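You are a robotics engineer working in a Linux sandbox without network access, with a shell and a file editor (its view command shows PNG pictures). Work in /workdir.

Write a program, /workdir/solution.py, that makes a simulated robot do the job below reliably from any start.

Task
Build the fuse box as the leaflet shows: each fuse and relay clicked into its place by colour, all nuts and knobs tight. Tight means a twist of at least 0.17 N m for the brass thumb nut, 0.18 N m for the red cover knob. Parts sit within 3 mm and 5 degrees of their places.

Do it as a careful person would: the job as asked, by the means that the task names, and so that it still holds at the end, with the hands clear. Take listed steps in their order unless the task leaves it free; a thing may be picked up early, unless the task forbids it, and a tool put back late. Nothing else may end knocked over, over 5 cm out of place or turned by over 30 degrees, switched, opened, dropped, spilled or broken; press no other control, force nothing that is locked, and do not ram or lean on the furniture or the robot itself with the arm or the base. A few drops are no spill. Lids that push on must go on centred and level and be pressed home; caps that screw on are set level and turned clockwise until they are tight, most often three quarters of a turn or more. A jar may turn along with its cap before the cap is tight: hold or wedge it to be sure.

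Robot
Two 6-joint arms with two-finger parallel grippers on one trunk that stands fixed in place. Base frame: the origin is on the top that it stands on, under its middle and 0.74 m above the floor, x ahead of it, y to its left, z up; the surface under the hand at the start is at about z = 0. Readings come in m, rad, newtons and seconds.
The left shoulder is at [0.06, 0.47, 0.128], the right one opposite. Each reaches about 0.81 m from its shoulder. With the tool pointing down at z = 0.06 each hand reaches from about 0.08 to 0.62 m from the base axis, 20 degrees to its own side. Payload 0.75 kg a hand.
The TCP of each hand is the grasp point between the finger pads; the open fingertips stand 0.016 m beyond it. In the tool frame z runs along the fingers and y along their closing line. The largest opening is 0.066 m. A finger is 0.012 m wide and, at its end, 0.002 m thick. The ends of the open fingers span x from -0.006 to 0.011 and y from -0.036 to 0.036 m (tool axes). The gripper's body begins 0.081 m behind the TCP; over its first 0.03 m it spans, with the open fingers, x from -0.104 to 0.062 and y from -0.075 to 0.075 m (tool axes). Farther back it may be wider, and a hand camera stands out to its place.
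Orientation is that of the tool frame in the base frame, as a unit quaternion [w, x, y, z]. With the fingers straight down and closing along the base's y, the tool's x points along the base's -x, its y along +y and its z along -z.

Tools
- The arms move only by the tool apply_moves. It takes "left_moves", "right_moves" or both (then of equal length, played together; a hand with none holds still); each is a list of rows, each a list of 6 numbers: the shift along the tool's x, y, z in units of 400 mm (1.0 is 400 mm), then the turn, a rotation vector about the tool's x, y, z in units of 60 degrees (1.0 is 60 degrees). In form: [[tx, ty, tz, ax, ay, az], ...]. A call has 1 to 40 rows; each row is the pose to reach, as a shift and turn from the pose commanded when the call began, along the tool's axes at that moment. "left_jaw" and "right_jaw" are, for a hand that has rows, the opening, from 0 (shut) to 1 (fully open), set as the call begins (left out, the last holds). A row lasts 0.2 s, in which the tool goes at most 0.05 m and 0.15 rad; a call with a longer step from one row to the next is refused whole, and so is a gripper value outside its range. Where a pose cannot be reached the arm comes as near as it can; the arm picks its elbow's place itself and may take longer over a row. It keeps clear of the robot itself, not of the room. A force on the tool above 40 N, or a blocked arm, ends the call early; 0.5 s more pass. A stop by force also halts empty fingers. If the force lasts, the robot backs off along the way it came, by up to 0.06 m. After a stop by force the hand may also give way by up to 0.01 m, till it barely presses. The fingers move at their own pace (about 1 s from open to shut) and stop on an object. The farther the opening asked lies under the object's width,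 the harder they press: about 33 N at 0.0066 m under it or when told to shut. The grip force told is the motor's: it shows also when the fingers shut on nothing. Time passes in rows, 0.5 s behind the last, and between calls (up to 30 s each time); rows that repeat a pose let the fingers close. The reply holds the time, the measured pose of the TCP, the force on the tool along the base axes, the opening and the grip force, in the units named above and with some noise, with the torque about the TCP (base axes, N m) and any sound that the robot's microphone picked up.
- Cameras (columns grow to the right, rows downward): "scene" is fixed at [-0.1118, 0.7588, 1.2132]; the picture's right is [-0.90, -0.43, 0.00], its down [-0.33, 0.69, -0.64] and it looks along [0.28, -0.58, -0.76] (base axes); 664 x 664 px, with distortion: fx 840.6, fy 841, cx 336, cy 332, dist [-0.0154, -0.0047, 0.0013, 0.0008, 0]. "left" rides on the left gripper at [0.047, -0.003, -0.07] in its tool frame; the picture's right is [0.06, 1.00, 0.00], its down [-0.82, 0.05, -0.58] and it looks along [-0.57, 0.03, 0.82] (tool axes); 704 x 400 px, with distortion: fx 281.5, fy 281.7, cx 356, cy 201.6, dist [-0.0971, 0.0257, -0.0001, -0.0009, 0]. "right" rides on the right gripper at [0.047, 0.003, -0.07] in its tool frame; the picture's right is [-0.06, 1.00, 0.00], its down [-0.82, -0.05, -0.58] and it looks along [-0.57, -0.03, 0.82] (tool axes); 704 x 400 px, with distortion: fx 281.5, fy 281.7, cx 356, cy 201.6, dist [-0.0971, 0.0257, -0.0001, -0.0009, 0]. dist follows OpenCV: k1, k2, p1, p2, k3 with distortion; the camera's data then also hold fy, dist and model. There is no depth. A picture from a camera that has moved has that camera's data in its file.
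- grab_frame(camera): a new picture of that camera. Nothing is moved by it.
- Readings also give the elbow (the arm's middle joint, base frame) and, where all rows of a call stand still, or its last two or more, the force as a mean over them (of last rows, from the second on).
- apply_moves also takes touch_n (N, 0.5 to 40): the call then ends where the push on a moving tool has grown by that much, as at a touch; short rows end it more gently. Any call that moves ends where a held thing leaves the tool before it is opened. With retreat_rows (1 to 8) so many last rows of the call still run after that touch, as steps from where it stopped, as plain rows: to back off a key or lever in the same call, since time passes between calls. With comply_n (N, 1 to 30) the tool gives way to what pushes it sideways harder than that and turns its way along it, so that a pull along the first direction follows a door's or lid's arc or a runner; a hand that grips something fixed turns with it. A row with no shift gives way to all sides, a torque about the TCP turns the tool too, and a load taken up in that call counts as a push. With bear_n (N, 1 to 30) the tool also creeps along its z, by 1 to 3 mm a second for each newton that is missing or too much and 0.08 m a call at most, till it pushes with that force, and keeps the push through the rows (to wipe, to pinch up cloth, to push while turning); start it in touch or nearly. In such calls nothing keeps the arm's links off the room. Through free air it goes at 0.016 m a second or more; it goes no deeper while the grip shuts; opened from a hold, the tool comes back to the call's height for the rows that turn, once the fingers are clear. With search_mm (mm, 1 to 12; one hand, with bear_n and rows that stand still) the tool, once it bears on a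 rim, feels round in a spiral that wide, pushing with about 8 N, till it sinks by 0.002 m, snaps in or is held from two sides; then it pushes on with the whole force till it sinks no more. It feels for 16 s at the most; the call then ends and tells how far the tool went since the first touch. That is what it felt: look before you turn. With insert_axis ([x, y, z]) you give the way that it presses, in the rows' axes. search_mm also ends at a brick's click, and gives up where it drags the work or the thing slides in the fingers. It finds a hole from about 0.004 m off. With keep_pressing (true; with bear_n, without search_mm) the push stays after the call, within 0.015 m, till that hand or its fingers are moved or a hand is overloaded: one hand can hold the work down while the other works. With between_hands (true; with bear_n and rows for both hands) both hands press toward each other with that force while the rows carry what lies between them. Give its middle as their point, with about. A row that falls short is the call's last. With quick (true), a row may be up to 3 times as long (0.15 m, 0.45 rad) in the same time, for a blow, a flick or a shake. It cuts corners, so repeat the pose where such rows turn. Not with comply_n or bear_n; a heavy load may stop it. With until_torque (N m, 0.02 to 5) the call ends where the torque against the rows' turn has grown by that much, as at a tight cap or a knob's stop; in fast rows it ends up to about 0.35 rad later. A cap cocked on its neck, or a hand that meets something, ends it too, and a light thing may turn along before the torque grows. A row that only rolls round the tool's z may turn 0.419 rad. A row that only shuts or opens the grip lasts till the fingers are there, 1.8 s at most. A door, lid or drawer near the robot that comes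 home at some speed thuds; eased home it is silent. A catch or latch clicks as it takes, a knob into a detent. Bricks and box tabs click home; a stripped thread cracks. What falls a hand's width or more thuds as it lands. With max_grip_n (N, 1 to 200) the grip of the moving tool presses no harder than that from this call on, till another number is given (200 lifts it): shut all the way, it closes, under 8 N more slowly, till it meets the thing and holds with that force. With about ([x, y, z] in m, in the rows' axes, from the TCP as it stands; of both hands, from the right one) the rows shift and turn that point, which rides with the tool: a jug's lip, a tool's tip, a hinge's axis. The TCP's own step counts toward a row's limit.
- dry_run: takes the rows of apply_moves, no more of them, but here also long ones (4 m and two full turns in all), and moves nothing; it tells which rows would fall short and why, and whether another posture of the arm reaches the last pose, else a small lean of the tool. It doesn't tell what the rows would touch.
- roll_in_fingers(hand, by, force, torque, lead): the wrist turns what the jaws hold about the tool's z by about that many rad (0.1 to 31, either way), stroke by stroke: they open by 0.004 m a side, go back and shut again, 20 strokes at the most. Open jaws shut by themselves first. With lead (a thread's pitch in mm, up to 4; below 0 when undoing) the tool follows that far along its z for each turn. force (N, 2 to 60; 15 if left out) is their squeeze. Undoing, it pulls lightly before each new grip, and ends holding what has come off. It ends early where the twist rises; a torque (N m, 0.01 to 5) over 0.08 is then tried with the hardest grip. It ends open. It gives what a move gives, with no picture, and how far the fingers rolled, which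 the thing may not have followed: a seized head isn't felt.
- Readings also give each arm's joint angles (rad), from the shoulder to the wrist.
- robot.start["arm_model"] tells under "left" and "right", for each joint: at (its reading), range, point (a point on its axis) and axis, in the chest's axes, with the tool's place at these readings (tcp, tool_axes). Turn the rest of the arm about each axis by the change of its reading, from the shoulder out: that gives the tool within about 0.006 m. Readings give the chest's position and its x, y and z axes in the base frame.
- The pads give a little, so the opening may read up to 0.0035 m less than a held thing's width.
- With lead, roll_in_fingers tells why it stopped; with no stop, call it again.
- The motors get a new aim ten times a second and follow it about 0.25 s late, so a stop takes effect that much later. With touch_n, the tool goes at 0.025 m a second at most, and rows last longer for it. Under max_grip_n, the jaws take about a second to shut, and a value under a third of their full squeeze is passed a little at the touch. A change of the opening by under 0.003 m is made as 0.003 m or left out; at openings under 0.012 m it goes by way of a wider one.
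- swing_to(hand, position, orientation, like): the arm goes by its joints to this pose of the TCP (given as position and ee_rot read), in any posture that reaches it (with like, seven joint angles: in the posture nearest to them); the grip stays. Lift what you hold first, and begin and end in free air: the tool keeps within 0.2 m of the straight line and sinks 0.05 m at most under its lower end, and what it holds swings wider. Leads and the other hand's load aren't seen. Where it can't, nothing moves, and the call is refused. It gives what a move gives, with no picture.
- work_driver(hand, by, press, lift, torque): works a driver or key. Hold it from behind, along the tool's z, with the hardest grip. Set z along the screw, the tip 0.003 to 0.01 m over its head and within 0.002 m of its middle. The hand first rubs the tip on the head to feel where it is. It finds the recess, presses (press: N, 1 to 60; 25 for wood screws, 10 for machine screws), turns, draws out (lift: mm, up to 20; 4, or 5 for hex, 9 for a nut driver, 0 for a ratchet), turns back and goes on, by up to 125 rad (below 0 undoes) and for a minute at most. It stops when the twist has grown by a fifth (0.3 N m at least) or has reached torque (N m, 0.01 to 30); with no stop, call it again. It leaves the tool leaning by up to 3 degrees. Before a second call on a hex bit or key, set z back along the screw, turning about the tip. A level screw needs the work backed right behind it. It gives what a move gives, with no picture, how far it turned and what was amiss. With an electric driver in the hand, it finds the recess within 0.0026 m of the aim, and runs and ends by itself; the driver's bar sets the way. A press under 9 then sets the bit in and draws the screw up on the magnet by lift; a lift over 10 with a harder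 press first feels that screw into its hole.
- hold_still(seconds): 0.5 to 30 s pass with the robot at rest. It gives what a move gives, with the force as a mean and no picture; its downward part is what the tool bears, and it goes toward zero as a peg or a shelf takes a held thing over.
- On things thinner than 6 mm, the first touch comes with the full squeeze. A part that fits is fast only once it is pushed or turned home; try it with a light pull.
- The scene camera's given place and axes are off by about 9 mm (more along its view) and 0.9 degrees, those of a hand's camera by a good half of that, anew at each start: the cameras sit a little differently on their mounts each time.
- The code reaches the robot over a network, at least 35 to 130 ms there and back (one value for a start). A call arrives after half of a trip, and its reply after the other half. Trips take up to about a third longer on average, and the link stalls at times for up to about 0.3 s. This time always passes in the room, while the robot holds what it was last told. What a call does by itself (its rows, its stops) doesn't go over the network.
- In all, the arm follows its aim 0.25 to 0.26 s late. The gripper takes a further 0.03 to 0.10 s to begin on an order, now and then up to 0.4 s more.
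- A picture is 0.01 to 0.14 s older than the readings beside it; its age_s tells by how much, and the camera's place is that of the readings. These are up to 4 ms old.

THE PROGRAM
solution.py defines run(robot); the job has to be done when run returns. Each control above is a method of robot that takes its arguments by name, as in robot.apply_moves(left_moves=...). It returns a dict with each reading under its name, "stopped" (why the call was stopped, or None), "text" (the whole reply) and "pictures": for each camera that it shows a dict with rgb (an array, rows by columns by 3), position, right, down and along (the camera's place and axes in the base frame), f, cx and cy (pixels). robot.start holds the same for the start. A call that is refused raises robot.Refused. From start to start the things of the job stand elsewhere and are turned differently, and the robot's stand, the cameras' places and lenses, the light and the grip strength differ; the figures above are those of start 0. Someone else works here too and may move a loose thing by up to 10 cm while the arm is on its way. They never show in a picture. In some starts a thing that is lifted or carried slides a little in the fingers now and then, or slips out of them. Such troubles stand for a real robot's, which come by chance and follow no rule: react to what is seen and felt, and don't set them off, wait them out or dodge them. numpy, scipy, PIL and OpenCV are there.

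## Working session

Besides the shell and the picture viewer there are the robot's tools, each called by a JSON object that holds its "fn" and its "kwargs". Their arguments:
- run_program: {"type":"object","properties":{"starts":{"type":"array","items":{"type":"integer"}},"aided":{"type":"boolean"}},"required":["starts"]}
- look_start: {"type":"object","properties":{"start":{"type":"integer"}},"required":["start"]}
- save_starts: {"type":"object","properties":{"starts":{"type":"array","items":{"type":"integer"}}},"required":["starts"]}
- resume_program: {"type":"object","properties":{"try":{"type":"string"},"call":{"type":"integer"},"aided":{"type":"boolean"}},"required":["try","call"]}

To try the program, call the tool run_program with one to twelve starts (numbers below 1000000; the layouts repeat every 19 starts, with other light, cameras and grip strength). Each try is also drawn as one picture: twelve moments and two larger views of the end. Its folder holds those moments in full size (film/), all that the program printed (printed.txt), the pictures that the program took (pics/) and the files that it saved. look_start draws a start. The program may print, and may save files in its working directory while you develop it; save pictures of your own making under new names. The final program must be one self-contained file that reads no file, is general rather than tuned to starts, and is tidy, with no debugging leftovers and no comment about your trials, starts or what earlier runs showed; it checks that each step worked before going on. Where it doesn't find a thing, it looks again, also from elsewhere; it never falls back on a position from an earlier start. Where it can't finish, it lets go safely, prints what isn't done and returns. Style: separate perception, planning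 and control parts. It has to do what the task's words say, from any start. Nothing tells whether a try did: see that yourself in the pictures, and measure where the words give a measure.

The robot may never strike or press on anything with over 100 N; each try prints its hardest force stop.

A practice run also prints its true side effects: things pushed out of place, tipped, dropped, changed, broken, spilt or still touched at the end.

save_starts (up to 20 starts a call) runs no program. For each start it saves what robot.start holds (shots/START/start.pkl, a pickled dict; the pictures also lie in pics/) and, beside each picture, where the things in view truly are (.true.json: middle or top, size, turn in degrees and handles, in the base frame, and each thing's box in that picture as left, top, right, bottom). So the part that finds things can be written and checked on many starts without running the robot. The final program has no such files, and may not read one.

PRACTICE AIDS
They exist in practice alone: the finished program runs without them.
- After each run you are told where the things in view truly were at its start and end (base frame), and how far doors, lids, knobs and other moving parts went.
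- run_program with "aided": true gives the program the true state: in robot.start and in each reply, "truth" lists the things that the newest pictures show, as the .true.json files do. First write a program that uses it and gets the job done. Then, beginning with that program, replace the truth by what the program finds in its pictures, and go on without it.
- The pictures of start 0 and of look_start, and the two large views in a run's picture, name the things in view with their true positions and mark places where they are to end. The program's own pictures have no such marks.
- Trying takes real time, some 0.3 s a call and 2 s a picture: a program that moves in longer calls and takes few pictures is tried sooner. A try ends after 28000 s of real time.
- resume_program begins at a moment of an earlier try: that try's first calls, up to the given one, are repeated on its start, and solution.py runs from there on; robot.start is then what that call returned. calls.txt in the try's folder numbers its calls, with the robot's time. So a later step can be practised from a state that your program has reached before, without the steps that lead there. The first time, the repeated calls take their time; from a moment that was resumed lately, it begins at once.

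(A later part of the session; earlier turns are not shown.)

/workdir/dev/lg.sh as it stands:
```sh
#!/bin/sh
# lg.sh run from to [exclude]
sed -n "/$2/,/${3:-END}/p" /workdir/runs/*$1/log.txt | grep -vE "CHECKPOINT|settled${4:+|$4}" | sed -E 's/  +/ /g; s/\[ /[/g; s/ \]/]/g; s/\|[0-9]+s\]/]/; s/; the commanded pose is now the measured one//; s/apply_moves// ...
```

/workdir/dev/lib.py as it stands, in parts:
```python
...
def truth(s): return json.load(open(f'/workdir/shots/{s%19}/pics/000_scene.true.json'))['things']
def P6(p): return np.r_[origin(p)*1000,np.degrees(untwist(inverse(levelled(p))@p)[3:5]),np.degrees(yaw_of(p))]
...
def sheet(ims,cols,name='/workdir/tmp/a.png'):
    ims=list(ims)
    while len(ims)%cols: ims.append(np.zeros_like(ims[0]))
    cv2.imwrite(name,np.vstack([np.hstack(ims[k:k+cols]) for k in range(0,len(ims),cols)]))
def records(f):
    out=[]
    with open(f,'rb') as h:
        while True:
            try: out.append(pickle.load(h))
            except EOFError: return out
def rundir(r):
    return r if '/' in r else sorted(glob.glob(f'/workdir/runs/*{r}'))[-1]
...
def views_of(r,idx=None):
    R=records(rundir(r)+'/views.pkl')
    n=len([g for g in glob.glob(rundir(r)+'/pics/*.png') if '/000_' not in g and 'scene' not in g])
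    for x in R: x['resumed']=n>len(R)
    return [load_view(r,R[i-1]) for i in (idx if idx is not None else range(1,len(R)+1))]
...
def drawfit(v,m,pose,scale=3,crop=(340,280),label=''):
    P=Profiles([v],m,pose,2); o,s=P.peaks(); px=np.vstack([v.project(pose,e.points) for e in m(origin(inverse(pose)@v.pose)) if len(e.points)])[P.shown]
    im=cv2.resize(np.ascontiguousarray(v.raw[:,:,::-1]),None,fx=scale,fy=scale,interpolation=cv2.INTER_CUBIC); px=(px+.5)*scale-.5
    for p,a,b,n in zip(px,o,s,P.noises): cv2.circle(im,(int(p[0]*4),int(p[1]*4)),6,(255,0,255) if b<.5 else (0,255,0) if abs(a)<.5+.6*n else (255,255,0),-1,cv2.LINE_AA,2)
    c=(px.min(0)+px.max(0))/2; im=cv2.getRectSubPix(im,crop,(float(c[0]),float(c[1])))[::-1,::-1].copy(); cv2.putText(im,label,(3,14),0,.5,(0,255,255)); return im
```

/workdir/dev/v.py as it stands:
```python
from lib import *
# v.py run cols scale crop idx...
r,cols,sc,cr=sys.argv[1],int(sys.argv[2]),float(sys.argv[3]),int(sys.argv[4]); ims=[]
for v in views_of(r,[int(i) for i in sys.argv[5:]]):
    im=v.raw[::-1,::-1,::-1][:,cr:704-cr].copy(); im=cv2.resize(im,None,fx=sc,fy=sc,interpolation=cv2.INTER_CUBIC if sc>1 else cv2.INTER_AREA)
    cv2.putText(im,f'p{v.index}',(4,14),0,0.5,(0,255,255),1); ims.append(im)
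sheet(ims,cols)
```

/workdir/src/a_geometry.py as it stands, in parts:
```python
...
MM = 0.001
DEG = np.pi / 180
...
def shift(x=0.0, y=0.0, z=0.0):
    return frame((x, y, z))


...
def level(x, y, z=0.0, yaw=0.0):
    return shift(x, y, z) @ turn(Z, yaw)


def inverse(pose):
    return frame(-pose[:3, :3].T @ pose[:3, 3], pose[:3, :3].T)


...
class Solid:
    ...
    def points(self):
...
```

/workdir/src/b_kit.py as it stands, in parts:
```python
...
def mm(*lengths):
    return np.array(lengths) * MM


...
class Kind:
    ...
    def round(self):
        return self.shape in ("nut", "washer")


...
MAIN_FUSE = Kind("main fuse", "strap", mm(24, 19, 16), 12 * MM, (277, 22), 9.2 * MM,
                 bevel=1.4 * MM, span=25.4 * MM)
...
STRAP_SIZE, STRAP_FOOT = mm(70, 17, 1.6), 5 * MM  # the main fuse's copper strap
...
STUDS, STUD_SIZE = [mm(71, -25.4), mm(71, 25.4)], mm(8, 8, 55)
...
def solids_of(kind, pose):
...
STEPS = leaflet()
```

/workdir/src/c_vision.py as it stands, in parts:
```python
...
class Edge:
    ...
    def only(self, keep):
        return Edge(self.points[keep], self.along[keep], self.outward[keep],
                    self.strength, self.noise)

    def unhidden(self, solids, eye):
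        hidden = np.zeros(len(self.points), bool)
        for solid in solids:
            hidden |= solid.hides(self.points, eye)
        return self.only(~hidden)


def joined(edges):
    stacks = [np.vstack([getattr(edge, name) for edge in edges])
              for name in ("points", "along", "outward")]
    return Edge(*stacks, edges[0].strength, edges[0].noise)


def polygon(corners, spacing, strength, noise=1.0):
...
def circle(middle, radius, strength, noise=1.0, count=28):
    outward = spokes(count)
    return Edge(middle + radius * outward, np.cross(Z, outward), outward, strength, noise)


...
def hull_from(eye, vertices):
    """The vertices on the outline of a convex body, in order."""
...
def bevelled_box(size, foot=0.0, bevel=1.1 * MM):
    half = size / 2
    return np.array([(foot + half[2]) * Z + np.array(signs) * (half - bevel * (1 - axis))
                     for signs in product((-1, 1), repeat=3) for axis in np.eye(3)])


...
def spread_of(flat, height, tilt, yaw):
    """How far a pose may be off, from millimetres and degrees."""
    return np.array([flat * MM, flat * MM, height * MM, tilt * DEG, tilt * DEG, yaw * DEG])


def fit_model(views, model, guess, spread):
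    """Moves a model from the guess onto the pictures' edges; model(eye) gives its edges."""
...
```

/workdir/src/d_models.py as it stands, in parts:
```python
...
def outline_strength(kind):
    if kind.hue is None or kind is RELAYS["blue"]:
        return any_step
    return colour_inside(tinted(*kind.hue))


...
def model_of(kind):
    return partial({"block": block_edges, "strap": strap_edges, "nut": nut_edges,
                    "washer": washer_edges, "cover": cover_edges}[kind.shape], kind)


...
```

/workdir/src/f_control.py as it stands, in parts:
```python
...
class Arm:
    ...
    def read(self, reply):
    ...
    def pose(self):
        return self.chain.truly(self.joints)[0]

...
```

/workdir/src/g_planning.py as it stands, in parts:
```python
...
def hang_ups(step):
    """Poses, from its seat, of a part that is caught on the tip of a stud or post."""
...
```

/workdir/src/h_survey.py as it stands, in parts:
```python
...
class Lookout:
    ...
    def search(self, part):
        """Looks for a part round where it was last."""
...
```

```bash
cd /workdir; grep -h "seated?" runs/014_*/log.txt | sed -E 's/  +/ /g' | sort -k3,4 | cut -c1-120; dev/lg.sh 014_start40 "STEP part 1" | cut -c1-170 | head -40; dev/lg.sh 014_start41 "discovered" "STEP part 1"; dev/lg.sh 014_start41 "STEP part 4"
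```

```text
[248|p54|508s] seated? brass nut [-1.1 0.3 3.3 -0.2 -0.7 0. ] 50 0.94
[253|p54|538s] seated? brass nut [-1.1 -0.4 3.2 0.2 -0.7 0. ] 49 0.93
[258|p53|529s] seated? brass nut [-1.2 0.1 3.7 -0.1 -0.6 0. ] 47 0.91
[259|p53|513s] seated? brass nut [-0.2 0.2 0.3 -0.2 -0.2 0. ] 47 0.89
[261|p53|532s] seated? brass nut [-0.1 0.3 0.5 -0.2 -0.2 -0. ] 50 0.96
[262|p53|530s] seated? brass nut [-1.2 0.1 3.4 -0.1 -0.8 0. ] 48 0.91
[346|p65|669s] seated? brass nut [-1.2 0.4 3.5 -0.2 -0.7 0. ] 47 0.9
[357|p65|716s] seated? brass nut [-1.2 0.3 3.6 -0.2 -0.7 0. ] 49 0.92
[108|p35|243s] seated? main fuse [-0.4 0.4 7.7 -0.2 -0.2 0.3] 62 0.72
[177|p41|358s] seated? main fuse [-0.8 -0.3 8.2 0.2 -0.2 0.4] 55 0.64
[179|p42|362s] seated? main fuse [-0.4 -0.3 -0.9 0.1 -0.1 0.3] 52 0.6
[181|p43|367s] seated? main fuse [-0.1 -0.3 1. 0.1 0.1 0.3] 55 0.64
[85|p31|205s] seated? main fuse [-0.3 0.5 7.8 -0.4 -0. 0.4] 60 0.7
[86|p31|200s] seated? main fuse [ 0.2 0. 0. -0.1 0.1 0.2] 69 0.8
[87|p31|207s] seated? main fuse [ 0.2 0.5 0.1 -0.3 0.4 0.1] 68 0.79
[88|p31|204s] seated? main fuse [ 0.4 0.5 -0. -0.3 0.4 0.1] 68 0.79
[92|p31|215s] seated? main fuse [-0. 0.3 0.5 -0.2 0. -0.1] 63 0.73
[94|p31|214s] seated? main fuse [ 0.3 0.5 0.3 -0.3 0.1 0.1] 72 0.84
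[94|p31|215s] seated? main fuse [ 0.2 0.6 0.1 -0.3 0.3 0. ] 70 0.81
[95|p31|224s] seated? main fuse [ 0.2 -0.5 0.1 0.1 0.2 0.1] 68 0.79
[121|p36|268s] seated? washer [ 0.1 0.5 -0.1 0. 0.1 0. ] 36 0.75
[127|p36|286s] seated? washer [ 0. 0.5 0.4 -0. 0. 0. ] 39 0.81
[128|p36|278s] seated? washer [ 0.1 0.5 0.1 -0. 0.1 0. ] 37 0.77
[131|p36|285s] seated? washer [ 0.1 -0. 0.2 0. 0.1 0. ] 41 0.85
[156|p41|340s] seated? washer [ 0.1 0.7 0.3 -0.1 0.1 -0. ] 40 0.83
[160|p41|338s] seated? washer [ 0.2 0.4 0.4 -0.1 0.1 0. ] 38 0.79
[166|p41|349s] seated? washer [ 0.2 0.4 0.3 -0. 0. -0. ] 38 0.79
[166|p42|368s] seated? washer [ 0.1 0.3 0.2 -0. 0.1 0. ] 38 0.79
[167|p41|352s] seated? washer [ 0.1 0.5 0.4 -0.1 0.1 0. ] 38 0.79
[126|p36|275s] seated? washer [-0.1 0.4 -0.2 -0.1 0.1 0. ] 39 0.81
[165|p41|359s] seated? washer [-0.1 0.7 0.6 -0.1 -0.1 0. ] 39 0.81
[120|p36|272s] seated? washer [-0.2 0.7 -0. -0.1 0.1 0. ] 37 0.77
[161|p42|342s] seated? washer [-0.4 0.6 -0.3 -0. -0.1 0. ] 38 0.78
[132|p36|298s] seated? washer [-0.5 0.6 -0.8 -0. -0. 0. ] 40 0.83
[56|p26] STEP part 1 (main fuse) right 0.0 90.0
[58|p27] locate main fuse [383.8 111.1 3.8 0. -0. 9.1] [-0.5 -0.39 -1.57] 81 0.94
[62|p27] grasp main fuse tips [-0.24 0.43 -0.39] w 0.0178 30.6
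[70|p28] locate main fuse [247.5 22.1 1.8 -0. -0.1 0.1] [0.46 2.54 1.82] 75 0.87
[74|p28] grasp main fuse tips [-0.43 -0.06 2.33] w 0.0178 29.9
[77|p29] hold [-0.1 -0.1 0.9 0. -0. 0.1] 57 0.79
[77|p29] box [147.1 -128.5 -0.5 0.3 -0. -77.3] [0.1 0.6 0.] 183 0.92
[79|p29] dipped [-0.3 -0.3 14.4 -1. 0.8 -0.] [-1.0, -2.0, -1.4]
[81|p30] hold [-0.3 0. 1.3 -0. 1.2 -0.4] 53 0.76
[81|p30] box [147.4 -128.7 -0.7 0.3 -0. -77.3] [0.3 0.2 -0.] 134 0.86
[81|p30] in [-0.9 -0.7 12.4 -1.5 2.3 -0.4] [-1.2, -3.9, -0.9]
[82|p30] down [0.3 0.9 1.7 0. -0. 0.1] [1.3, 2.1, 1.7]
[85|p31] box [147. -128.7 -0.4 0.3 -0.1 -77.4] [-0.1 -0.4 -0.1] 273 0.86
[85|p31] seated? main fuse [-0.3 0.5 7.8 -0.4 -0. 0.4] 60 0.7
[85|p31] SETBACK part 1 (main fuse) it does not show in its place
[87|p31] STEP part 1 (main fuse) right 0.0 90.0
[89|p32] locate main fuse [162.1 -197.5 39.6 -0.5 -0.3 13.1] [0.13 -0.01 -0.44] 60 0.7
[93|p32] grasp main fuse tips [0.35 0.11 0.82] w 0.0178 30.7
[96|p33] slid? [-0.1 -0. -6.6 0. 1. -0.2] 58 0.81 0.53
[96|p33] hold [-0.1 -0. -6.6 0. 1. -0.2] 58 0.81
[96|p33] box [147.1 -128.6 -0.7 0.3 -0.1 -77.3] [-0.1 0.1 0.] 180 0.91
[101|p33] dipped [-1. -0.4 15.6 -1.2 1.6 0.] [-1.0, -1.5, 0.0]
[104|p34] hold [0.6 -0. 0. 0. 0.6 -0.2] 53 0.74
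[104|p34] box [147.1 -128.7 -0.7 0.3 -0.1 -77.3] [0.1 0. 0.] 155 0.89
[104|p34] in [-1.2 -1. 11.9 -1.8 2.6 -0.3] [-0.4, 0.8, -0.6]
[105|p34] down [0.2 0.4 2. 0.1 0. 0.1] [1.2, 2.3, 3.0]
[108|p35] box [147. -128.7 -0.6 0.3 -0.1 -77.4] [-0.1 -0.1 -0.1] 264 0.83
[108|p35] seated? main fuse [-0.4 0.4 7.7 -0.2 -0.2 0.3] 62 0.72
[108|p35] SETBACK part 1 (main fuse) it does not show in its place
[110|p35] STEP part 1 (main fuse) right 0.0 90.0
[112|p36] locate main fuse [162.1 -197.6 39.4 -0.3 -0.5 13.2] [0.31 -0.06 -0.47] 58 0.68
[116|p36] grasp main fuse tips [0.54 0.02 0.21] w 0.0178 31.1
[119|p37] slid? [0.1 -0. -6.6 0. 1. -0.1] 59 0.82 0.67
[119|p37] hold [-0.6 -0.1 -4.7 0. 2. 0.2] 48 0.67
[119|p37] box [147.4 -128.1 -0.6 0.3 0. -77.3] [-0.5 0.6 0.] 182 0.93
[125|p37] dipped [0.5 0.3 20.4 -0.7 0.3 -0.3] [-2.0, -5.8, 9.0]
[126|p37] miss [0.6 0.5 20.4 -0.7 0.4 -0.3] [-1.6, -3.1, 2.4]
[128|p37] dipped [0. 0.8 20.2 -1.1 0.8 0.2] [-0.7, -5.8, 8.5]
[129|p37] miss [0.2 0.9 20.3 -1.2 0.9 0.2] [-0.8, -3.7, 2.4]
[131|p37] dipped [0.4 1.2 20.3 -0.6 0.4 -0.1] [-1.3, -3.2, 10.8]
[56|p26] discovered main fuse [384.5 58.3 6.2 -0.1 -0. 178.4] 216 0.92
[56|p26] main fuse [384.5 58.3 6.2 -0.1 -0. 178.4]
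[56|p26] discovered red knob [354. 203.2 6.2 -0.1 -0. 0.] 175 0.84
[56|p26] discovered red knob [397.6 260.3 6.2 0. -0. -0.] 116 0.88
[56|p26] red knob [354. 203.2 6.2 -0.1 -0. 0.]
[56|p26] red knob [397.6 260.3 6.2 0. -0. -0.]
[56|p26] discovered brass nut [400.6 217.3 6.1 0. -0. 0.] 198 0.93
[56|p26] discovered brass nut [351.4 151.8 6. -0. -0. 0.] 182 0.89
[56|p26] brass nut [400.6 217.3 6.1 0. -0. 0.]
[56|p26] brass nut [351.4 151.8 6. -0. -0. 0.]
[56|p26] discovered washer [357.9 94.4 6.5 -0.6 0.3 -0.] 184 0.96
[56|p26] discovered washer [396.8 95.7 6.5 -0.3 -0.1 -0.] 182 0.95
[56|p26] washer [357.9 94.4 6.5 -0.6 0.3 -0.]
[56|p26] washer [396.8 95.7 6.5 -0.3 -0.1 -0.]
[56|p26] STEP part 1 (main fuse) right 0.0 90.0
[186|p45] discovered brass nut [103.1 -42.2 -0.1 0. 0. 0.] 94 0.97
[186|p45] STEP part 4 (brass nut) right 0.0 180.0
[186|p45] SETBACK part 4 (brass nut) the brass nut is out of reach
[187|p45] STEP part 4 (brass nut) right 0.0 180.0
[187|p45] SETBACK part 4 (brass nut) the brass nut is out of reach
[188|p45] STEP part 4 (brass nut) right 0.0 180.0
[188|p45] SETBACK part 4 (brass nut) the brass nut is out of reach
[189|p45] STOPPED gave up on part 4 (brass nut)
[190|p45] END
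[165|p41] STEP part 4 (brass nut) right 0.0 180.0
[168|p42] locate brass nut [401. 216.7 6. 0. -0. 0.] [0.44 -0.6 -0.07] 44 0.89
[173|p42] grasp brass nut tips [0.59 0.8 0.63] w 0.0216 32.9
[181|p43] locate brass nut [160.6 -30.9 -0. 0. 0. 0.] [0. 0. -0.] 0 0.0
[181|p43] SETBACK part 4 (brass nut) the brass nut is not where it was
[186|p45] discovered brass nut [103.1 -42.2 -0.1 0. 0. 0.] 94 0.97
[186|p45] STEP part 4 (brass nut) right 0.0 180.0
[186|p45] SETBACK part 4 (brass nut) the brass nut is out of reach
[187|p45] STEP part 4 (brass nut) right 0.0 180.0
[187|p45] SETBACK part 4 (brass nut) the brass nut is out of reach
[188|p45] STEP part 4 (brass nut) right 0.0 180.0
[188|p45] SETBACK part 4 (brass nut) the brass nut is out of reach
[189|p45] STOPPED gave up on part 4 (brass nut)
[190|p45] END
```

```bash
cd /workdir/dev; cat > t10.py <<'EOF'
from lib import *
ims=[]
for r,i,box in (('014_start40',31,(147.,-128.7,-0.4,-77.4)),('014_start44',31,(300.2,-153.5,.1,-93.1))):
    v=views_of(r,[i])[0]; B=level(*mm(*box[:3]),box[3]*DEG); st=STEPS[0]; seat=B@level(*st.seat,90*DEG); m=model_of(MAIN_FUSE)
    for g in (seat,seat@shift(z=.0087)):
        f=fit_model([v],m,g,spread_of(.6,1.5,1,1)); print(r,P6(inverse(seat)@f.pose),f.matched,f.share); ims.append(drawfit(v,m,f.pose,3,(500,520),f'{f.share:.2f}'))
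sheet(ims,4)
EOF
python3 t10.py; python3 - <<'EOF'
import shutil; shutil.copy('/workdir/tmp/a.png','/workdir/tmp/b.png')
EOF
python3 v.py 014_start41 3 0.8 0 43 44 45
```

```text
014_start40 [ 0.23  0.28 -0.07 -0.09  0.19  0.18] 51.0 0.5930232558139535
014_start40 [-0.41  0.58  7.61 -0.42 -0.08  0.46] 59.40898132324219 0.6908021084097928
014_start44 [ 0.27  0.02 -0.03 -0.14  0.19  0.2 ] 69.0 0.8023255813953488
014_start44 [-0.31 -0.04  7.77  0.12 -0.16 -0.21] 49.779056549072266 0.5788262389427008
```

View /workdir/tmp/b.png

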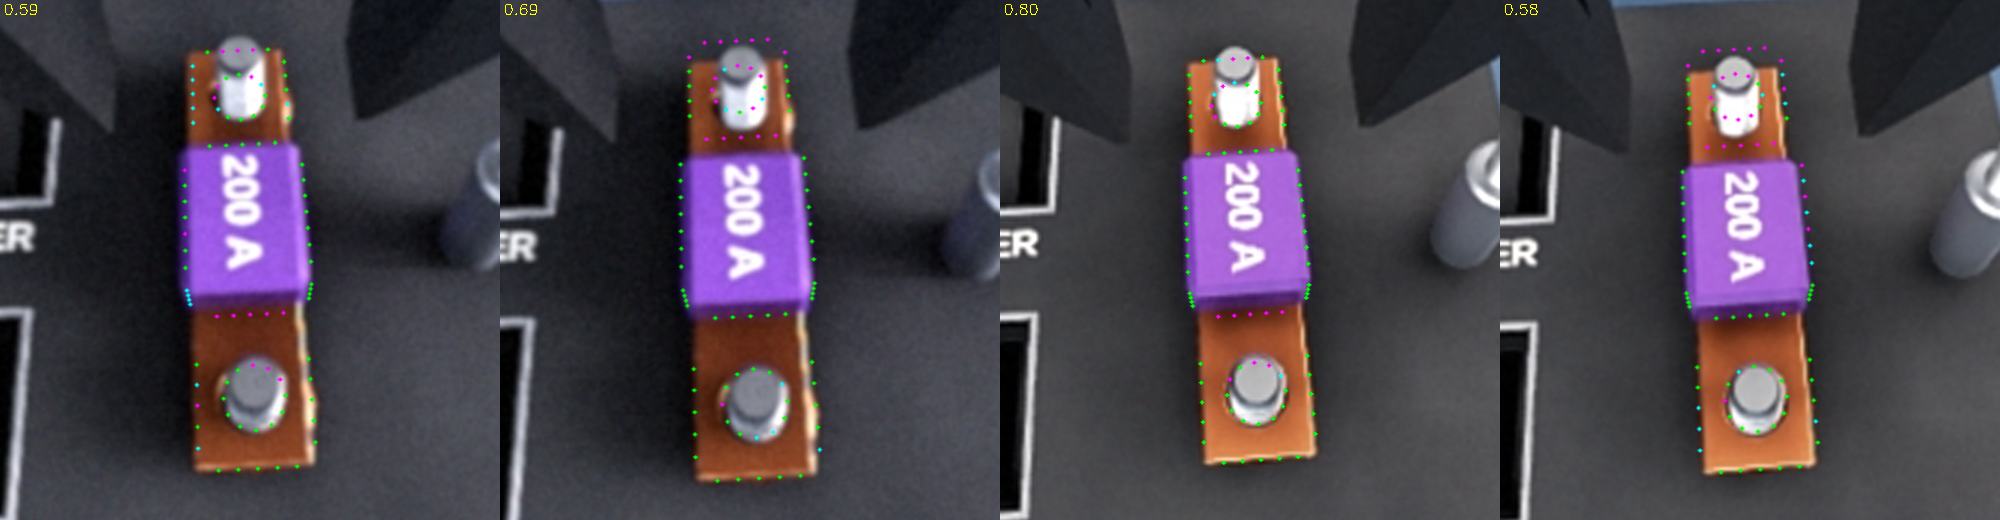

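View /workdir/tmp/a.png

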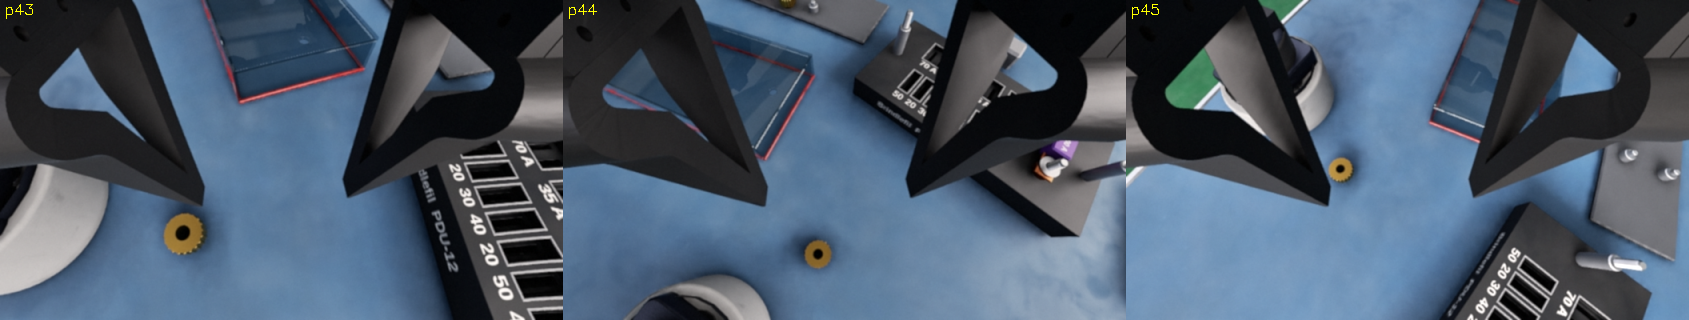

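```bash
cd /workdir; for s in 38 39 42 43 45; do echo == $s; grep -E "tighten|miss|sunk| in \[|mount" -B0 runs/014_start$s/log.txt | grep -v "settled" | sed -E 's/  +/ /g' | cut -c1-110; grep -B2 tighten runs/014_start$s/log.txt | grep stroke | sed -E 's/  +/ /g'| cut -c1-80; done; dev/lg.sh 014_start42 "STEP part 4" "SETBACK" "nut \[|hold|grasp|locate" | cut -c1-120
```

```text
== 38
[8|p3|8s] right mount [ 3.55 -4.63 4.72 4.22 -0.97 -6.95] [ 47.51 5.36 -64.43]
--
[33|p15|64s] left mount [-1.71 3.06 5.18 -8.3 1.12 -7.73] [ 42.75 -4.84 -66.55]
--
[84|p30|198s] in [-1.3 -0.5 11.8 -1.1 3.1 -0.3] [-0.9, -1.5, 1.2]
--
[117|p35|261s] in [-0.8 -0.1 10.5 -0.6 1.1 0.3] [0.8, 1.7, 0.7]
--
[156|p40|333s] in [-0.5 -0.5 10.8 -0.5 1.2 -0.1] [-0.1, 0.7, 1.0]
--
[195|p45|404s] sunk True [-0.9 0.7 8.7 1.2 0.5 -0.2]
[197|p45|409s] in [ -0. 0.8 8. 0.2 -0.2 -56.9] [-1.8, -1.3, 11.6]
--
[252|p52|504s] < apply_moves stopped in row 12 (right hand): the torque grew by the amount asked; the commande
--
[254|p52|507s] < apply_moves stopped in row 4 (right hand): the torque grew by the amount asked; the commanded
[255|p52|509s] tighten 0.079 True
--
[289|p57|572s] sunk True [-0.7 0.5 8.7 1.1 -0.2 0. ]
[291|p57|577s] in [ 0.2 0.8 7.9 -0.5 -0.5 -57.1] [-0.9, -1.9, 12.8]
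--
[339|p64|660s] < apply_moves stopped in row 12 (right hand): the torque grew by the amount asked; the commande
--
[341|p64|664s] < apply_moves stopped in row 5 (right hand): the torque grew by the amount asked; the commanded
[342|p64|665s] tighten 0.121 True
[253|p52|506s] stroke 1.89 z 42.3 tips [-0.11 0.76 8.53] [0.14, -0.18, -0.1] 0.0
[340|p64|662s] stroke 1.95 z 42.3 tips [-0.64 0.56 8. ] [-0.05, -0.09, -0.11] 0.
== 39
[8|p3|9s] right mount [-5.62 -2.94 -8.28 -2.43 1.19 1.31] [ 55.84 -2.47 -75.82]
--
[33|p15|67s] left mount [ 1.58 1.42 15.93 3.62 5.22 4.82] [ 37.23 0.19 -56.91]
--
[91|p30|218s] in [-1.1 -1. 13.1 -1.6 1.2 -0.1] [-0.3, -0.4, -2.5]
--
[128|p35|293s] in [-0. -0.4 9.8 -1.5 0.8 0.1] [1.8, 1.3, -0.8]
--
[162|p41|362s] in [-0.3 -0.5 10.7 -1.2 0.6 -0. ] [1.2, 2.2, -0.4]
--
[193|p46|426s] sunk True [-1. 0.3 8.7 0.6 0.9 0.2]
[195|p46|431s] in [ -0.4 0.7 8.1 -0.4 -0.4 -56.6] [-1.2, -1.7, 11.5]
--
[246|p53|528s] < apply_moves stopped in row 13 (right hand): the torque grew by the amount asked; the commande
--
[248|p53|531s] < apply_moves stopped in row 5 (right hand): the torque grew by the amount asked; the commanded
[249|p53|533s] tighten 0.106 True
[247|p53|529s] stroke 1.93 z 42.4 tips [-0.68 0.29 7.62] [0.19, -0.03, -0.16] 0.
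== 42
[8|p3|8s] right mount [ 0.42 -0.96 -1.96 -1.85 -6.79 2.07] [ 50.58 3.36 -71.99]
--
[33|p15|64s] left mount [ -1.62 -2.94 -12.24 -1.71 -2.48 5.47] [ 56.8 -4.01 -77.47]
--
[90|p30|208s] in [-1.3 -0.9 11.7 -1.5 2. -0.1] [-0.2, -0.8, -1.6]
--
[124|p35|273s] in [-0.8 -0.5 10.6 -0.9 1. -0.2] [-0.4, 1.1, -0.6]
--
[162|p40|342s] in [-0.5 -0.4 9.9 -1.3 1.1 0.2] [1.4, 1.8, 0.4]
--
[197|p45|410s] sunk True [-0.3 0.6 7.8 1.2 0.8 -0.1]
[199|p45|414s] in [ -0.4 0.3 6.8 -1.1 -0.5 -57. ] [0.5, -1.6, 13.6]
--
[254|p52|523s] < apply_moves stopped in row 14 (right hand): the torque grew by the amount asked; the commande
--
[256|p52|526s] < apply_moves stopped in row 5 (right hand): the torque grew by the amount asked; the commanded
[257|p52|528s] tighten 0.113 True
--
[295|p57|596s] sunk True [-0.3 0.5 7.8 1. 0.5 0.4]
[297|p57|601s] in [ -0.3 0.9 7. -1.1 -0.6 -56.6] [0.3, -0.7, 11.6]
--
[350|p64|706s] < apply_moves stopped in row 13 (right hand): the torque grew by the amount asked; the commande
--
[352|p64|709s] < apply_moves stopped in row 4 (right hand): the torque grew by the amount asked; the commanded
[353|p64|710s] tighten 0.079 True
[255|p52|524s] stroke 2.18 z 41.1 tips [-1.03 0.58 8.91] [0.19, -0.02, -0.08] 0.
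[351|p64|708s] stroke 2.05 z 41.3 tips [-1.5 0.87 8.03] [-0.13, 0.01, -0.12] 0.0
== 43
[8|p3|8s] right mount [-1.23 -2.82 -4.35 5.55 -3.25 -0.75] [ 53.79 1.74 -72.77]
--
[33|p15|65s] left mount [ 2.09 0.59 1.62 -2.18 5.18 1.46] [ 46.02 0.44 -68.17]
--
[52|p24|124s] missed tray [387.7 155.9 -1.4 -0.5 0.6 -89.8] 81 0.65
--
[90|p30|209s] in [-1.2 -1. 12.6 -1.6 1.5 -0.1] [-1.1, -2.4, 0.2]
--
[127|p35|279s] in [-0.6 -0.5 9.5 -1.6 0.1 -0. ] [0.0, 1.4, -1.3]
--
[163|p40|346s] in [-0.6 -0.6 11.5 -1.6 1.7 0.2] [-1.3, -2.0, -2.1]
--
[201|p45|418s] sunk True [-1.5 0.6 8.9 0.1 1.3 -0.1]
[203|p45|423s] in [ -0.6 1.1 8.2 -0.4 -0.1 -57. ] [-1.9, -2.9, 14.4]
--
[255|p52|520s] < apply_moves stopped in row 15 (right hand): the torque grew by the amount asked; the commande
--
[257|p52|524s] < apply_moves stopped in row 5 (right hand): the torque grew by the amount asked; the commanded
[258|p52|525s] tighten 0.11 True
[256|p52|522s] stroke 2.38 z 42.5 tips [-0.32 0.76 8.29] [0.05, 0.1, -0.12] 0.02
== 45
[8|p3|9s] right mount [-0.8 -4.97 11.33 2.98 5.75 3.72] [ 45.49 0.68 -58.61]
--
[33|p15|66s] left mount [ 2.53 0.85 -5.76 6.81 0.58 -0.34] [ 50.71 -0.26 -74.37]
--
[83|p30|201s] in [-1. -1. 9.8 -2.4 1.9 -0.1] [-0.7, -1.5, -2.5]
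--
[116|p35|266s] in [-0.7 -0.5 10.3 -1.5 0.3 -0.1] [-0.8, -2.6, -0.2]
--
[152|p40|335s] in [-0. 0.5 11.8 -1. 0.6 0.2] [0.1, -0.6, 0.2]
--
[184|p45|399s] sunk True [-0.6 0.2 8.3 0.4 0.8 0.1]
[186|p45|403s] in [ -0.2 0.1 7.3 -0.9 -0.6 -57. ] [-0.7, -2.0, 8.4]
--
[251|p52|520s] < apply_moves stopped in row 15 (right hand): the torque grew by the amount asked; the commande
--
[253|p52|524s] < apply_moves stopped in row 6 (right hand): the torque grew by the amount asked; the commanded
[254|p52|525s] tighten 0.136 True
[252|p52|522s] stroke 2.23 z 41.5 tips [-1.4 0.71 9.14] [0.19, -0.04, -0.15] 0.0
[166|p41] STEP part 4 (brass nut) right 0.0 180.0
[192|p44] box [172.2 -116.6 -0.9 0.2 -0.2 -69.1] [0.2 0.7 -0.1] 213 0.78
[195|p44] dipped [-0.4 1.2 9.9 1. 1. -0.1] [0.5, 1.0, -1.7]
[197|p45] box [171.6 -117.4 -0.9 0.2 -0.2 -69.] [0.6 -0.8 0.] 204 0.82
[197|p45] sunk True [-0.3 0.6 7.8 1.2 0.8 -0.1]
[199|p45] in [-0.4 0.3 6.8 -1.1 -0.5 -57.] [0.5, -1.6, 13.6]
[203|p46] box [171.4 -116.8 -0.5 0.1 -0.1 -69.2] [-0.6 0. -0.1] 138 0.91
[209|p46] stroke 5.79 z 47.3 tips [-1.05 1.12 9.39] [-0.22, 0.04, 0.06] 0.0212
[212|p47] box [171.3 -118.3 -0.7 0.1 -0.2 -69.2] [1.3 -0.6 0.] 146 0.9
[216|p47] stroke 5.79 z 46.1 tips [0.52 1.53 9.33] [-0.11, 0.04, 0.05] 0.0212
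[219|p48] box [170.6 -118.4 -0.7 0.1 -0.1 -69.5] [-0.1 -0.7 -0.4] 131 0.84
[226|p48] stroke 5.79 z 45.0 tips [-0.66 0.98 8.94] [-0.06, 0.09, 0.06] 0.0212
[229|p49] box [170.7 -119.2 -0.6 0.1 -0.1 -69.6] [0.7 -0.2 -0.1] 131 0.83
[234|p49] stroke 5.8 z 43.8 tips [-0.52 0.79 9.54] [-0.13, 0.13, 0.05] 0.0212
[237|p50] box [170.5 -119.7 -0.6 0.1 -0.1 -69.6] [0.4 -0.3 0.] 139 0.89
[241|p50] stroke 5.78 z 42.7 tips [-0.89 1.43 8.35] [-0.14, 0.09, 0.11] 0.0212
[244|p51] box [170.2 -120.1 -0.5 0.1 -0.1 -70.] [0.2 -0.5 -0.4] 142 0.91
[247|p51] stroke 5.79 z 41.5 tips [0.54 1.72 9.66] [-0.11, 0.13, 0.08] 0.0212
[250|p52] box [169.3 -120.5 -0.5 0.1 -0.1 -70.4] [0.1 -0.9 -0.4] 143 0.87
[254|p52] <   14 (right hand): TQ 
[255|p52] stroke 2.18 z 41.1 tips [-1.03 0.58 8.91] [0.19, -0.02, -0.08] 0.0212
[256|p52] <   5 (right hand): TQ 
[257|p52] tighten 0.113 True
[261|p53] box [169.4 -121.2 -1.2 0.3 -0.2 -70.5] [0.7 -0.2 -0.1] 275 0.86
[261|p53] STEP part 5 (brass nut) right 0.0 180.0
[285|p56] box [169.6 -121.3 -0.2 0.2 -0.2 -70.5] [0.2 0.1 -0.] 173 0.79
[293|p56] dipped [-0.4 0.6 10.6 0.6 0.8 0.3] [1.0, 1.2, 0.3]
[295|p57] box [169.3 -122. 0.1 0.2 -0.3 -70.6] [0.5 -0.5 -0.1] 142 0.78
[295|p57] sunk True [-0.3 0.5 7.8 1. 0.5 0.4]
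[297|p57] in [-0.3 0.9 7. -1.1 -0.6 -56.6] [0.3, -0.7, 11.6]
[301|p58] box [168.9 -121.4 0.1 0.2 -0.1 -70.6] [-0.7 -0.2 0.1] 176 0.91
[311|p58] stroke 5.79 z 47.5 tips [-0.53 1.21 9.21] [-0.11, -0.05, 0.07] 0.0216
[314|p59] box [168.8 -121.8 0.1 0.2 -0.1 -70.8] [0.4 -0.2 -0.2] 200 0.92
[317|p59] stroke 5.79 z 46.3 tips [0.22 0.67 9.27] [0.22, -0.03, 0.02] 0.0212
[320|p60] box [168.5 -122. 0.1 0.1 -0.1 -71.] [0.1 -0.4 -0.2] 198 0.92
[323|p60] stroke 5.79 z 45.2 tips [0.12 0.7 8.68] [0.11, 0.01, 0.09] 0.0212
[326|p61] box [168.4 -122.5 -0.1 0.2 -0.2 -71.2] [0.4 -0.3 -0.2] 196 0.91
[330|p61] stroke 5.79 z 44.0 tips [0.51 1.12 9.43] [0.05, 0.05, 0.04] 0.0212
[333|p62] box [167.9 -122.6 0.2 0.2 -0.1 -71.3] [0. -0.5 -0.1] 195 0.92
[336|p62] stroke 5.79 z 42.9 tips [0.28 0.72 8.59] [0.22, 0.03, 0.04] 0.0212
[339|p63] box [167.7 -123. -0. 0.1 -0.1 -71.5] [0.3 -0.3 -0.2] 189 0.92
[343|p63] stroke 5.79 z 41.7 tips [-0.26 1.26 8.67] [-0.12, -0.02, 0.1] 0.0212
[346|p64] box [167.3 -123.3 -0. 0.2 -0.1 -71.8] [0.2 -0.5 -0.3] 195 0.9
[350|p64] <   13 (right hand): TQ 
[351|p64] stroke 2.05 z 41.3 tips [-1.5 0.87 8.03] [-0.13, 0.01, -0.12] 0.0212
[352|p64] <   4 (right hand): TQ 
[353|p64] tighten 0.079 True
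[357|p65] box [167.6 -123.9 -0.4 0.2 -0.3 -71.9] [0.6 0.1 -0.1] 194 0.8
[357|p65] SETBACK part 5 (brass nut) it does not show in its place
```

```bash
cd /workdir/dev; python3 - <<'EOF'
from lib import *
R=records('/workdir/runs/014_start41/truth.pkl')
for c,p,t in R[-6:]:
    t=t['things'] if isinstance(t,dict) else t
    print(c,p,[(x['name'][:12],np.round(np.array(x['centre'])*1000).astype(int).tolist(),x['yaw']) for x in t if 'nut' in x['name'] or 'knob' in x['name']])
print(t[0]); print([x['name'] for x in t])
names=set()
for c,p,t in R:
    t=t['things'] if isinstance(t,dict) else t
    names|={x['name'] for x in t}
print(names)
EOF
sed -n 170,183p /workdir/runs/014_start41/calls.txt | cut -c1-150
```

```text
161 40 []
165 41 []
168 42 []
181 43 []
184 44 []
186 45 []
{'name': 'fuse box body', 'centre': [0.33, -0.132, 0.039], 'size': [0.248, 0.184, 0.079], 'yaw': -101.0, 'tilt': 0, 'foot_top_z': [0.0, 0.079]}
['fuse box body', 'main fuse', 'flat washer', 'flat washer', 'clear cover', 'red blade fuse', 'yellow blade fuse', 'green blade fuse', 'orange blade fuse', 'yellow blade fuse', 'red blade fuse', 'orange blade fuse', 'green blade fuse', 'grey power relay', 'blue power relay', 'blue power relay']
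{'clear cover', 'green blade fuse', 'fuse box body', 'grey power relay', 'blue power relay', 'orange blade fuse', 'flat washer', 'yellow blade fuse', 'main fuse', 'red blade fuse'}
170 370.9 s apply_moves
171 372.4 s apply_moves
172 373.8 s apply_moves
173 375.0 s apply_moves
174 377.2 s apply_moves
175 381.5 s apply_moves
176 383.5 s apply_moves
177 386.1 s apply_moves
178 388.8 s apply_moves
179 394.0 s apply_moves
180 398.9 s apply_moves
181 399.0 s grab_frame
182 401.3 s apply_moves
183 404.4 s apply_moves
```

View /workdir/runs/014_start41/film.png

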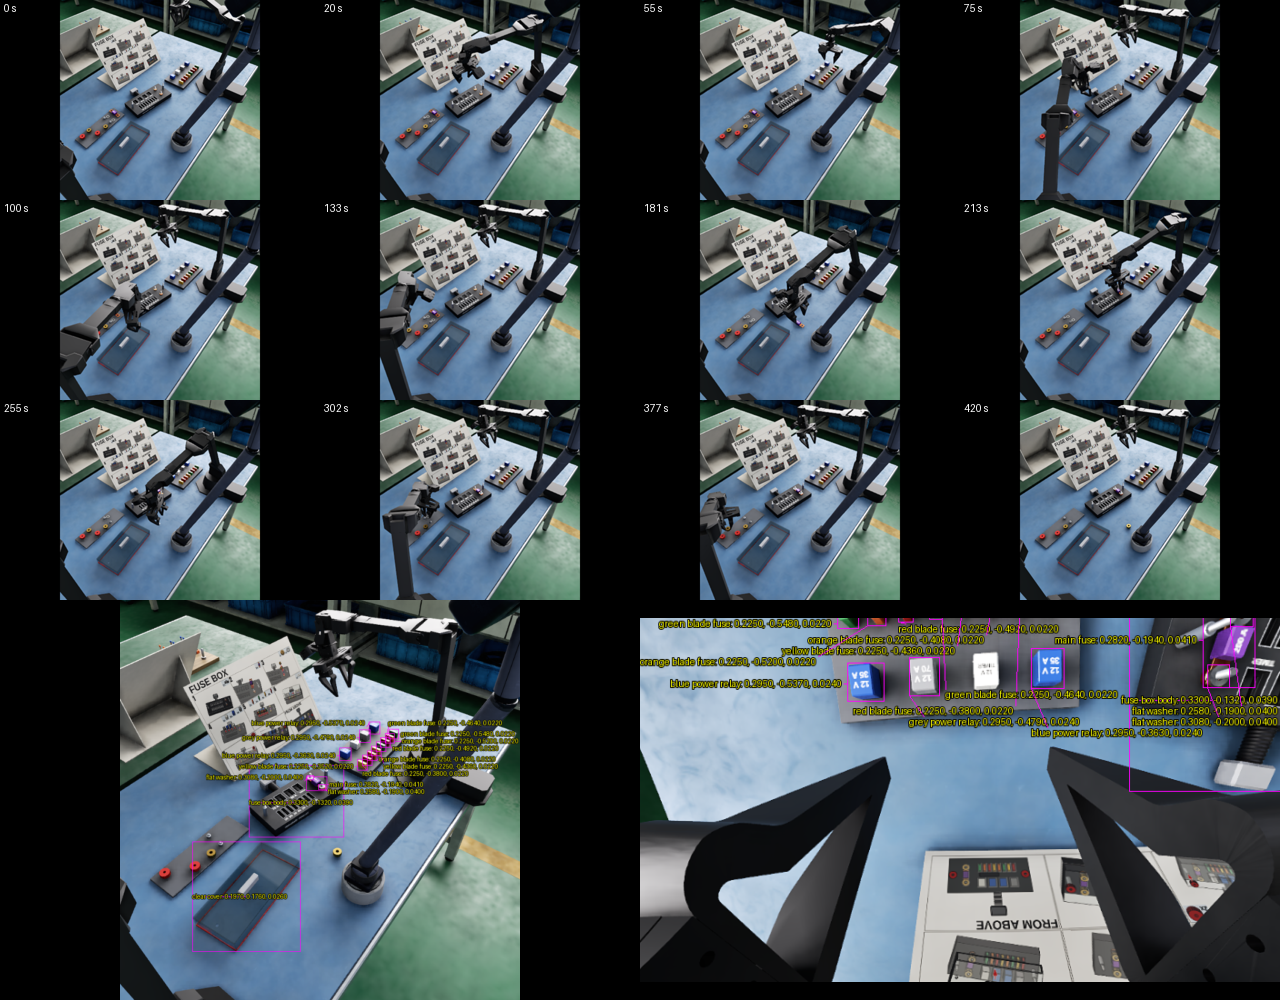

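```bash
cd /workdir/dev; cp -r ../src ../tmp/src_ctx5a; cat > t10.py <<'EOF'
from lib import *
import re
note=lambda *a:None
def old_edges(kind, eye):
    body, top = hull_from(eye, bevelled_box(kind.size, 0, kind.bevel)), STRAP_FOOT + STRAP_SIZE[2]
    strap = polygon(hull_from(eye, bevelled_box(STRAP_SIZE, STRAP_FOOT, 0)), 3 * MM, any_step)
    holes = [circle(np.r_[y, 0, top - 0.3 * MM], kind.bore / 2, any_step, count=12) for _, y in STUDS]
    return [polygon(body, 3 * MM, outline_strength(kind), 1.5), joined([strap.only(abs(strap.points[:, 0]) > 18 * MM), *holes])]
def new_edges(kind, eye):
    body, strap = solids_of(kind, shift())
    outline = polygon(hull_from(eye, bevelled_box(kind.size, 0, kind.bevel)), 2.5 * MM, outline_strength(kind), 1.5)
    rim = polygon(hull_from(eye, bevelled_box(STRAP_SIZE, STRAP_FOOT, 0)), 1.5 * MM, any_step, 1.3)
    sparse = (abs(rim.along[:, 1]) > 0.5) | (np.arange(len(rim.points)) % 3 == 0)
    holes = [circle(np.r_[y, 0, STRAP_FOOT + 1.3 * MM], kind.bore / 2, any_step, count=10) for _, y in STUDS]
    metal = joined([rim.only(sparse), *holes])
    return [outline.unhidden([strap], eye), metal.only(abs(metal.points[:, 0]) > 16 * MM).unhidden([body], eye)]
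for s in range(38,46):
    r=f'014_start{s}'; L=open(rundir(r)+'/log.txt').read(); row=[]
    box=[float(x) for x in re.search(r'\|p31\|\d+s\]\s+box \[([^\]]*)\]',L).group(1).split()]
    v=views_of(r,[31])[0]; B=level(*mm(*box[:3]),box[5]*DEG); seat=B@level(*STEPS[0].seat,90*DEG)
    for e in (old_edges,new_edges):
        m=partial(e,MAIN_FUSE)
        fs=[fit_model([v],m,seat@g,spread_of(.6,1.5,1,1)) for g in [shift()]+hang_ups(STEPS[0])]
        row.append(' '.join(f'{P6(inverse(seat)@f.pose)[2]:.1f}:{f.share:.2f}' for f in fs))
    for p in (27,28):
        x=[float(x) for x in re.search(r'\|p%d\|\d+s\] locate main fuse \[([^\]]*)\]'%p,L).group(1).split()]; v=views_of(r,[p])[0]; g=level(*mm(x[0],x[1],6*(p==27)),x[5]*DEG)
        row.append(' '.join(f'{f.pose[2,3]*1000:.1f}:{f.share:.2f}' for f in [fit_model([v],partial(e,MAIN_FUSE),g,spread_of(2,1.2,.3,2)) for e in (old_edges,new_edges)]))
    print(s,' | '.join(row))
EOF
python3 t10.py
```

```text
38 -0.0:0.79 16.7:0.34 8.5:0.51 9.7:0.45 7.8:0.43 | -0.4:0.87 17.5:0.28 8.7:0.51 9.7:0.53 6.6:0.58 | 5.8:0.94 5.8:1.00 | -1.4:0.87 -1.7:0.93
39 0.2:0.79 15.2:0.41 7.5:0.54 9.3:0.47 9.2:0.49 | 0.1:0.83 15.7:0.47 8.1:0.52 9.3:0.51 8.2:0.38 | 5.3:0.94 5.2:1.00 | -0.7:0.94 -1.0:1.00
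40 -0.1:0.59 14.9:0.44 7.6:0.69 9.5:0.58 9.0:0.50 | -0.2:0.71 17.1:0.38 8.0:0.67 10.2:0.58 6.9:0.60 | 4.4:0.94 4.1:1.00 | 1.9:0.87 1.8:0.98
41 0.5:0.72 15.3:0.40 7.8:0.57 9.0:0.46 8.8:0.53 | 0.2:0.84 16.3:0.38 6.8:0.57 10.0:0.52 10.3:0.48 | 6.3:0.90 6.2:0.99 | -0.5:0.93 -0.7:1.00
42 0.4:0.83 16.3:0.41 7.8:0.60 9.4:0.59 5.5:0.66 | 0.2:0.87 17.1:0.39 8.3:0.55 9.5:0.57 5.6:0.71 | 6.6:0.94 6.5:1.00 | 1.7:0.94 1.7:0.98
43 0.1:0.81 15.1:0.49 7.7:0.54 9.3:0.51 9.4:0.51 | -0.0:0.89 16.4:0.40 7.9:0.54 9.7:0.53 7.8:0.43 | 6.0:0.94 5.9:1.00 | -1.2:0.92 -1.3:0.98
44 -0.0:0.80 15.6:0.40 7.8:0.58 9.2:0.50 9.4:0.44 | -0.2:0.89 17.3:0.30 8.0:0.58 9.4:0.57 7.8:0.38 | 4.7:0.94 4.6:1.00 | -1.2:0.94 -1.3:1.00
45 0.1:0.79 16.7:0.33 7.7:0.53 10.0:0.46 5.7:0.63 | -0.1:0.89 19.5:0.33 8.1:0.52 9.6:0.50 7.8:0.33 | 6.9:0.92 6.9:0.99 | -0.5:0.92 -0.5:0.99
```

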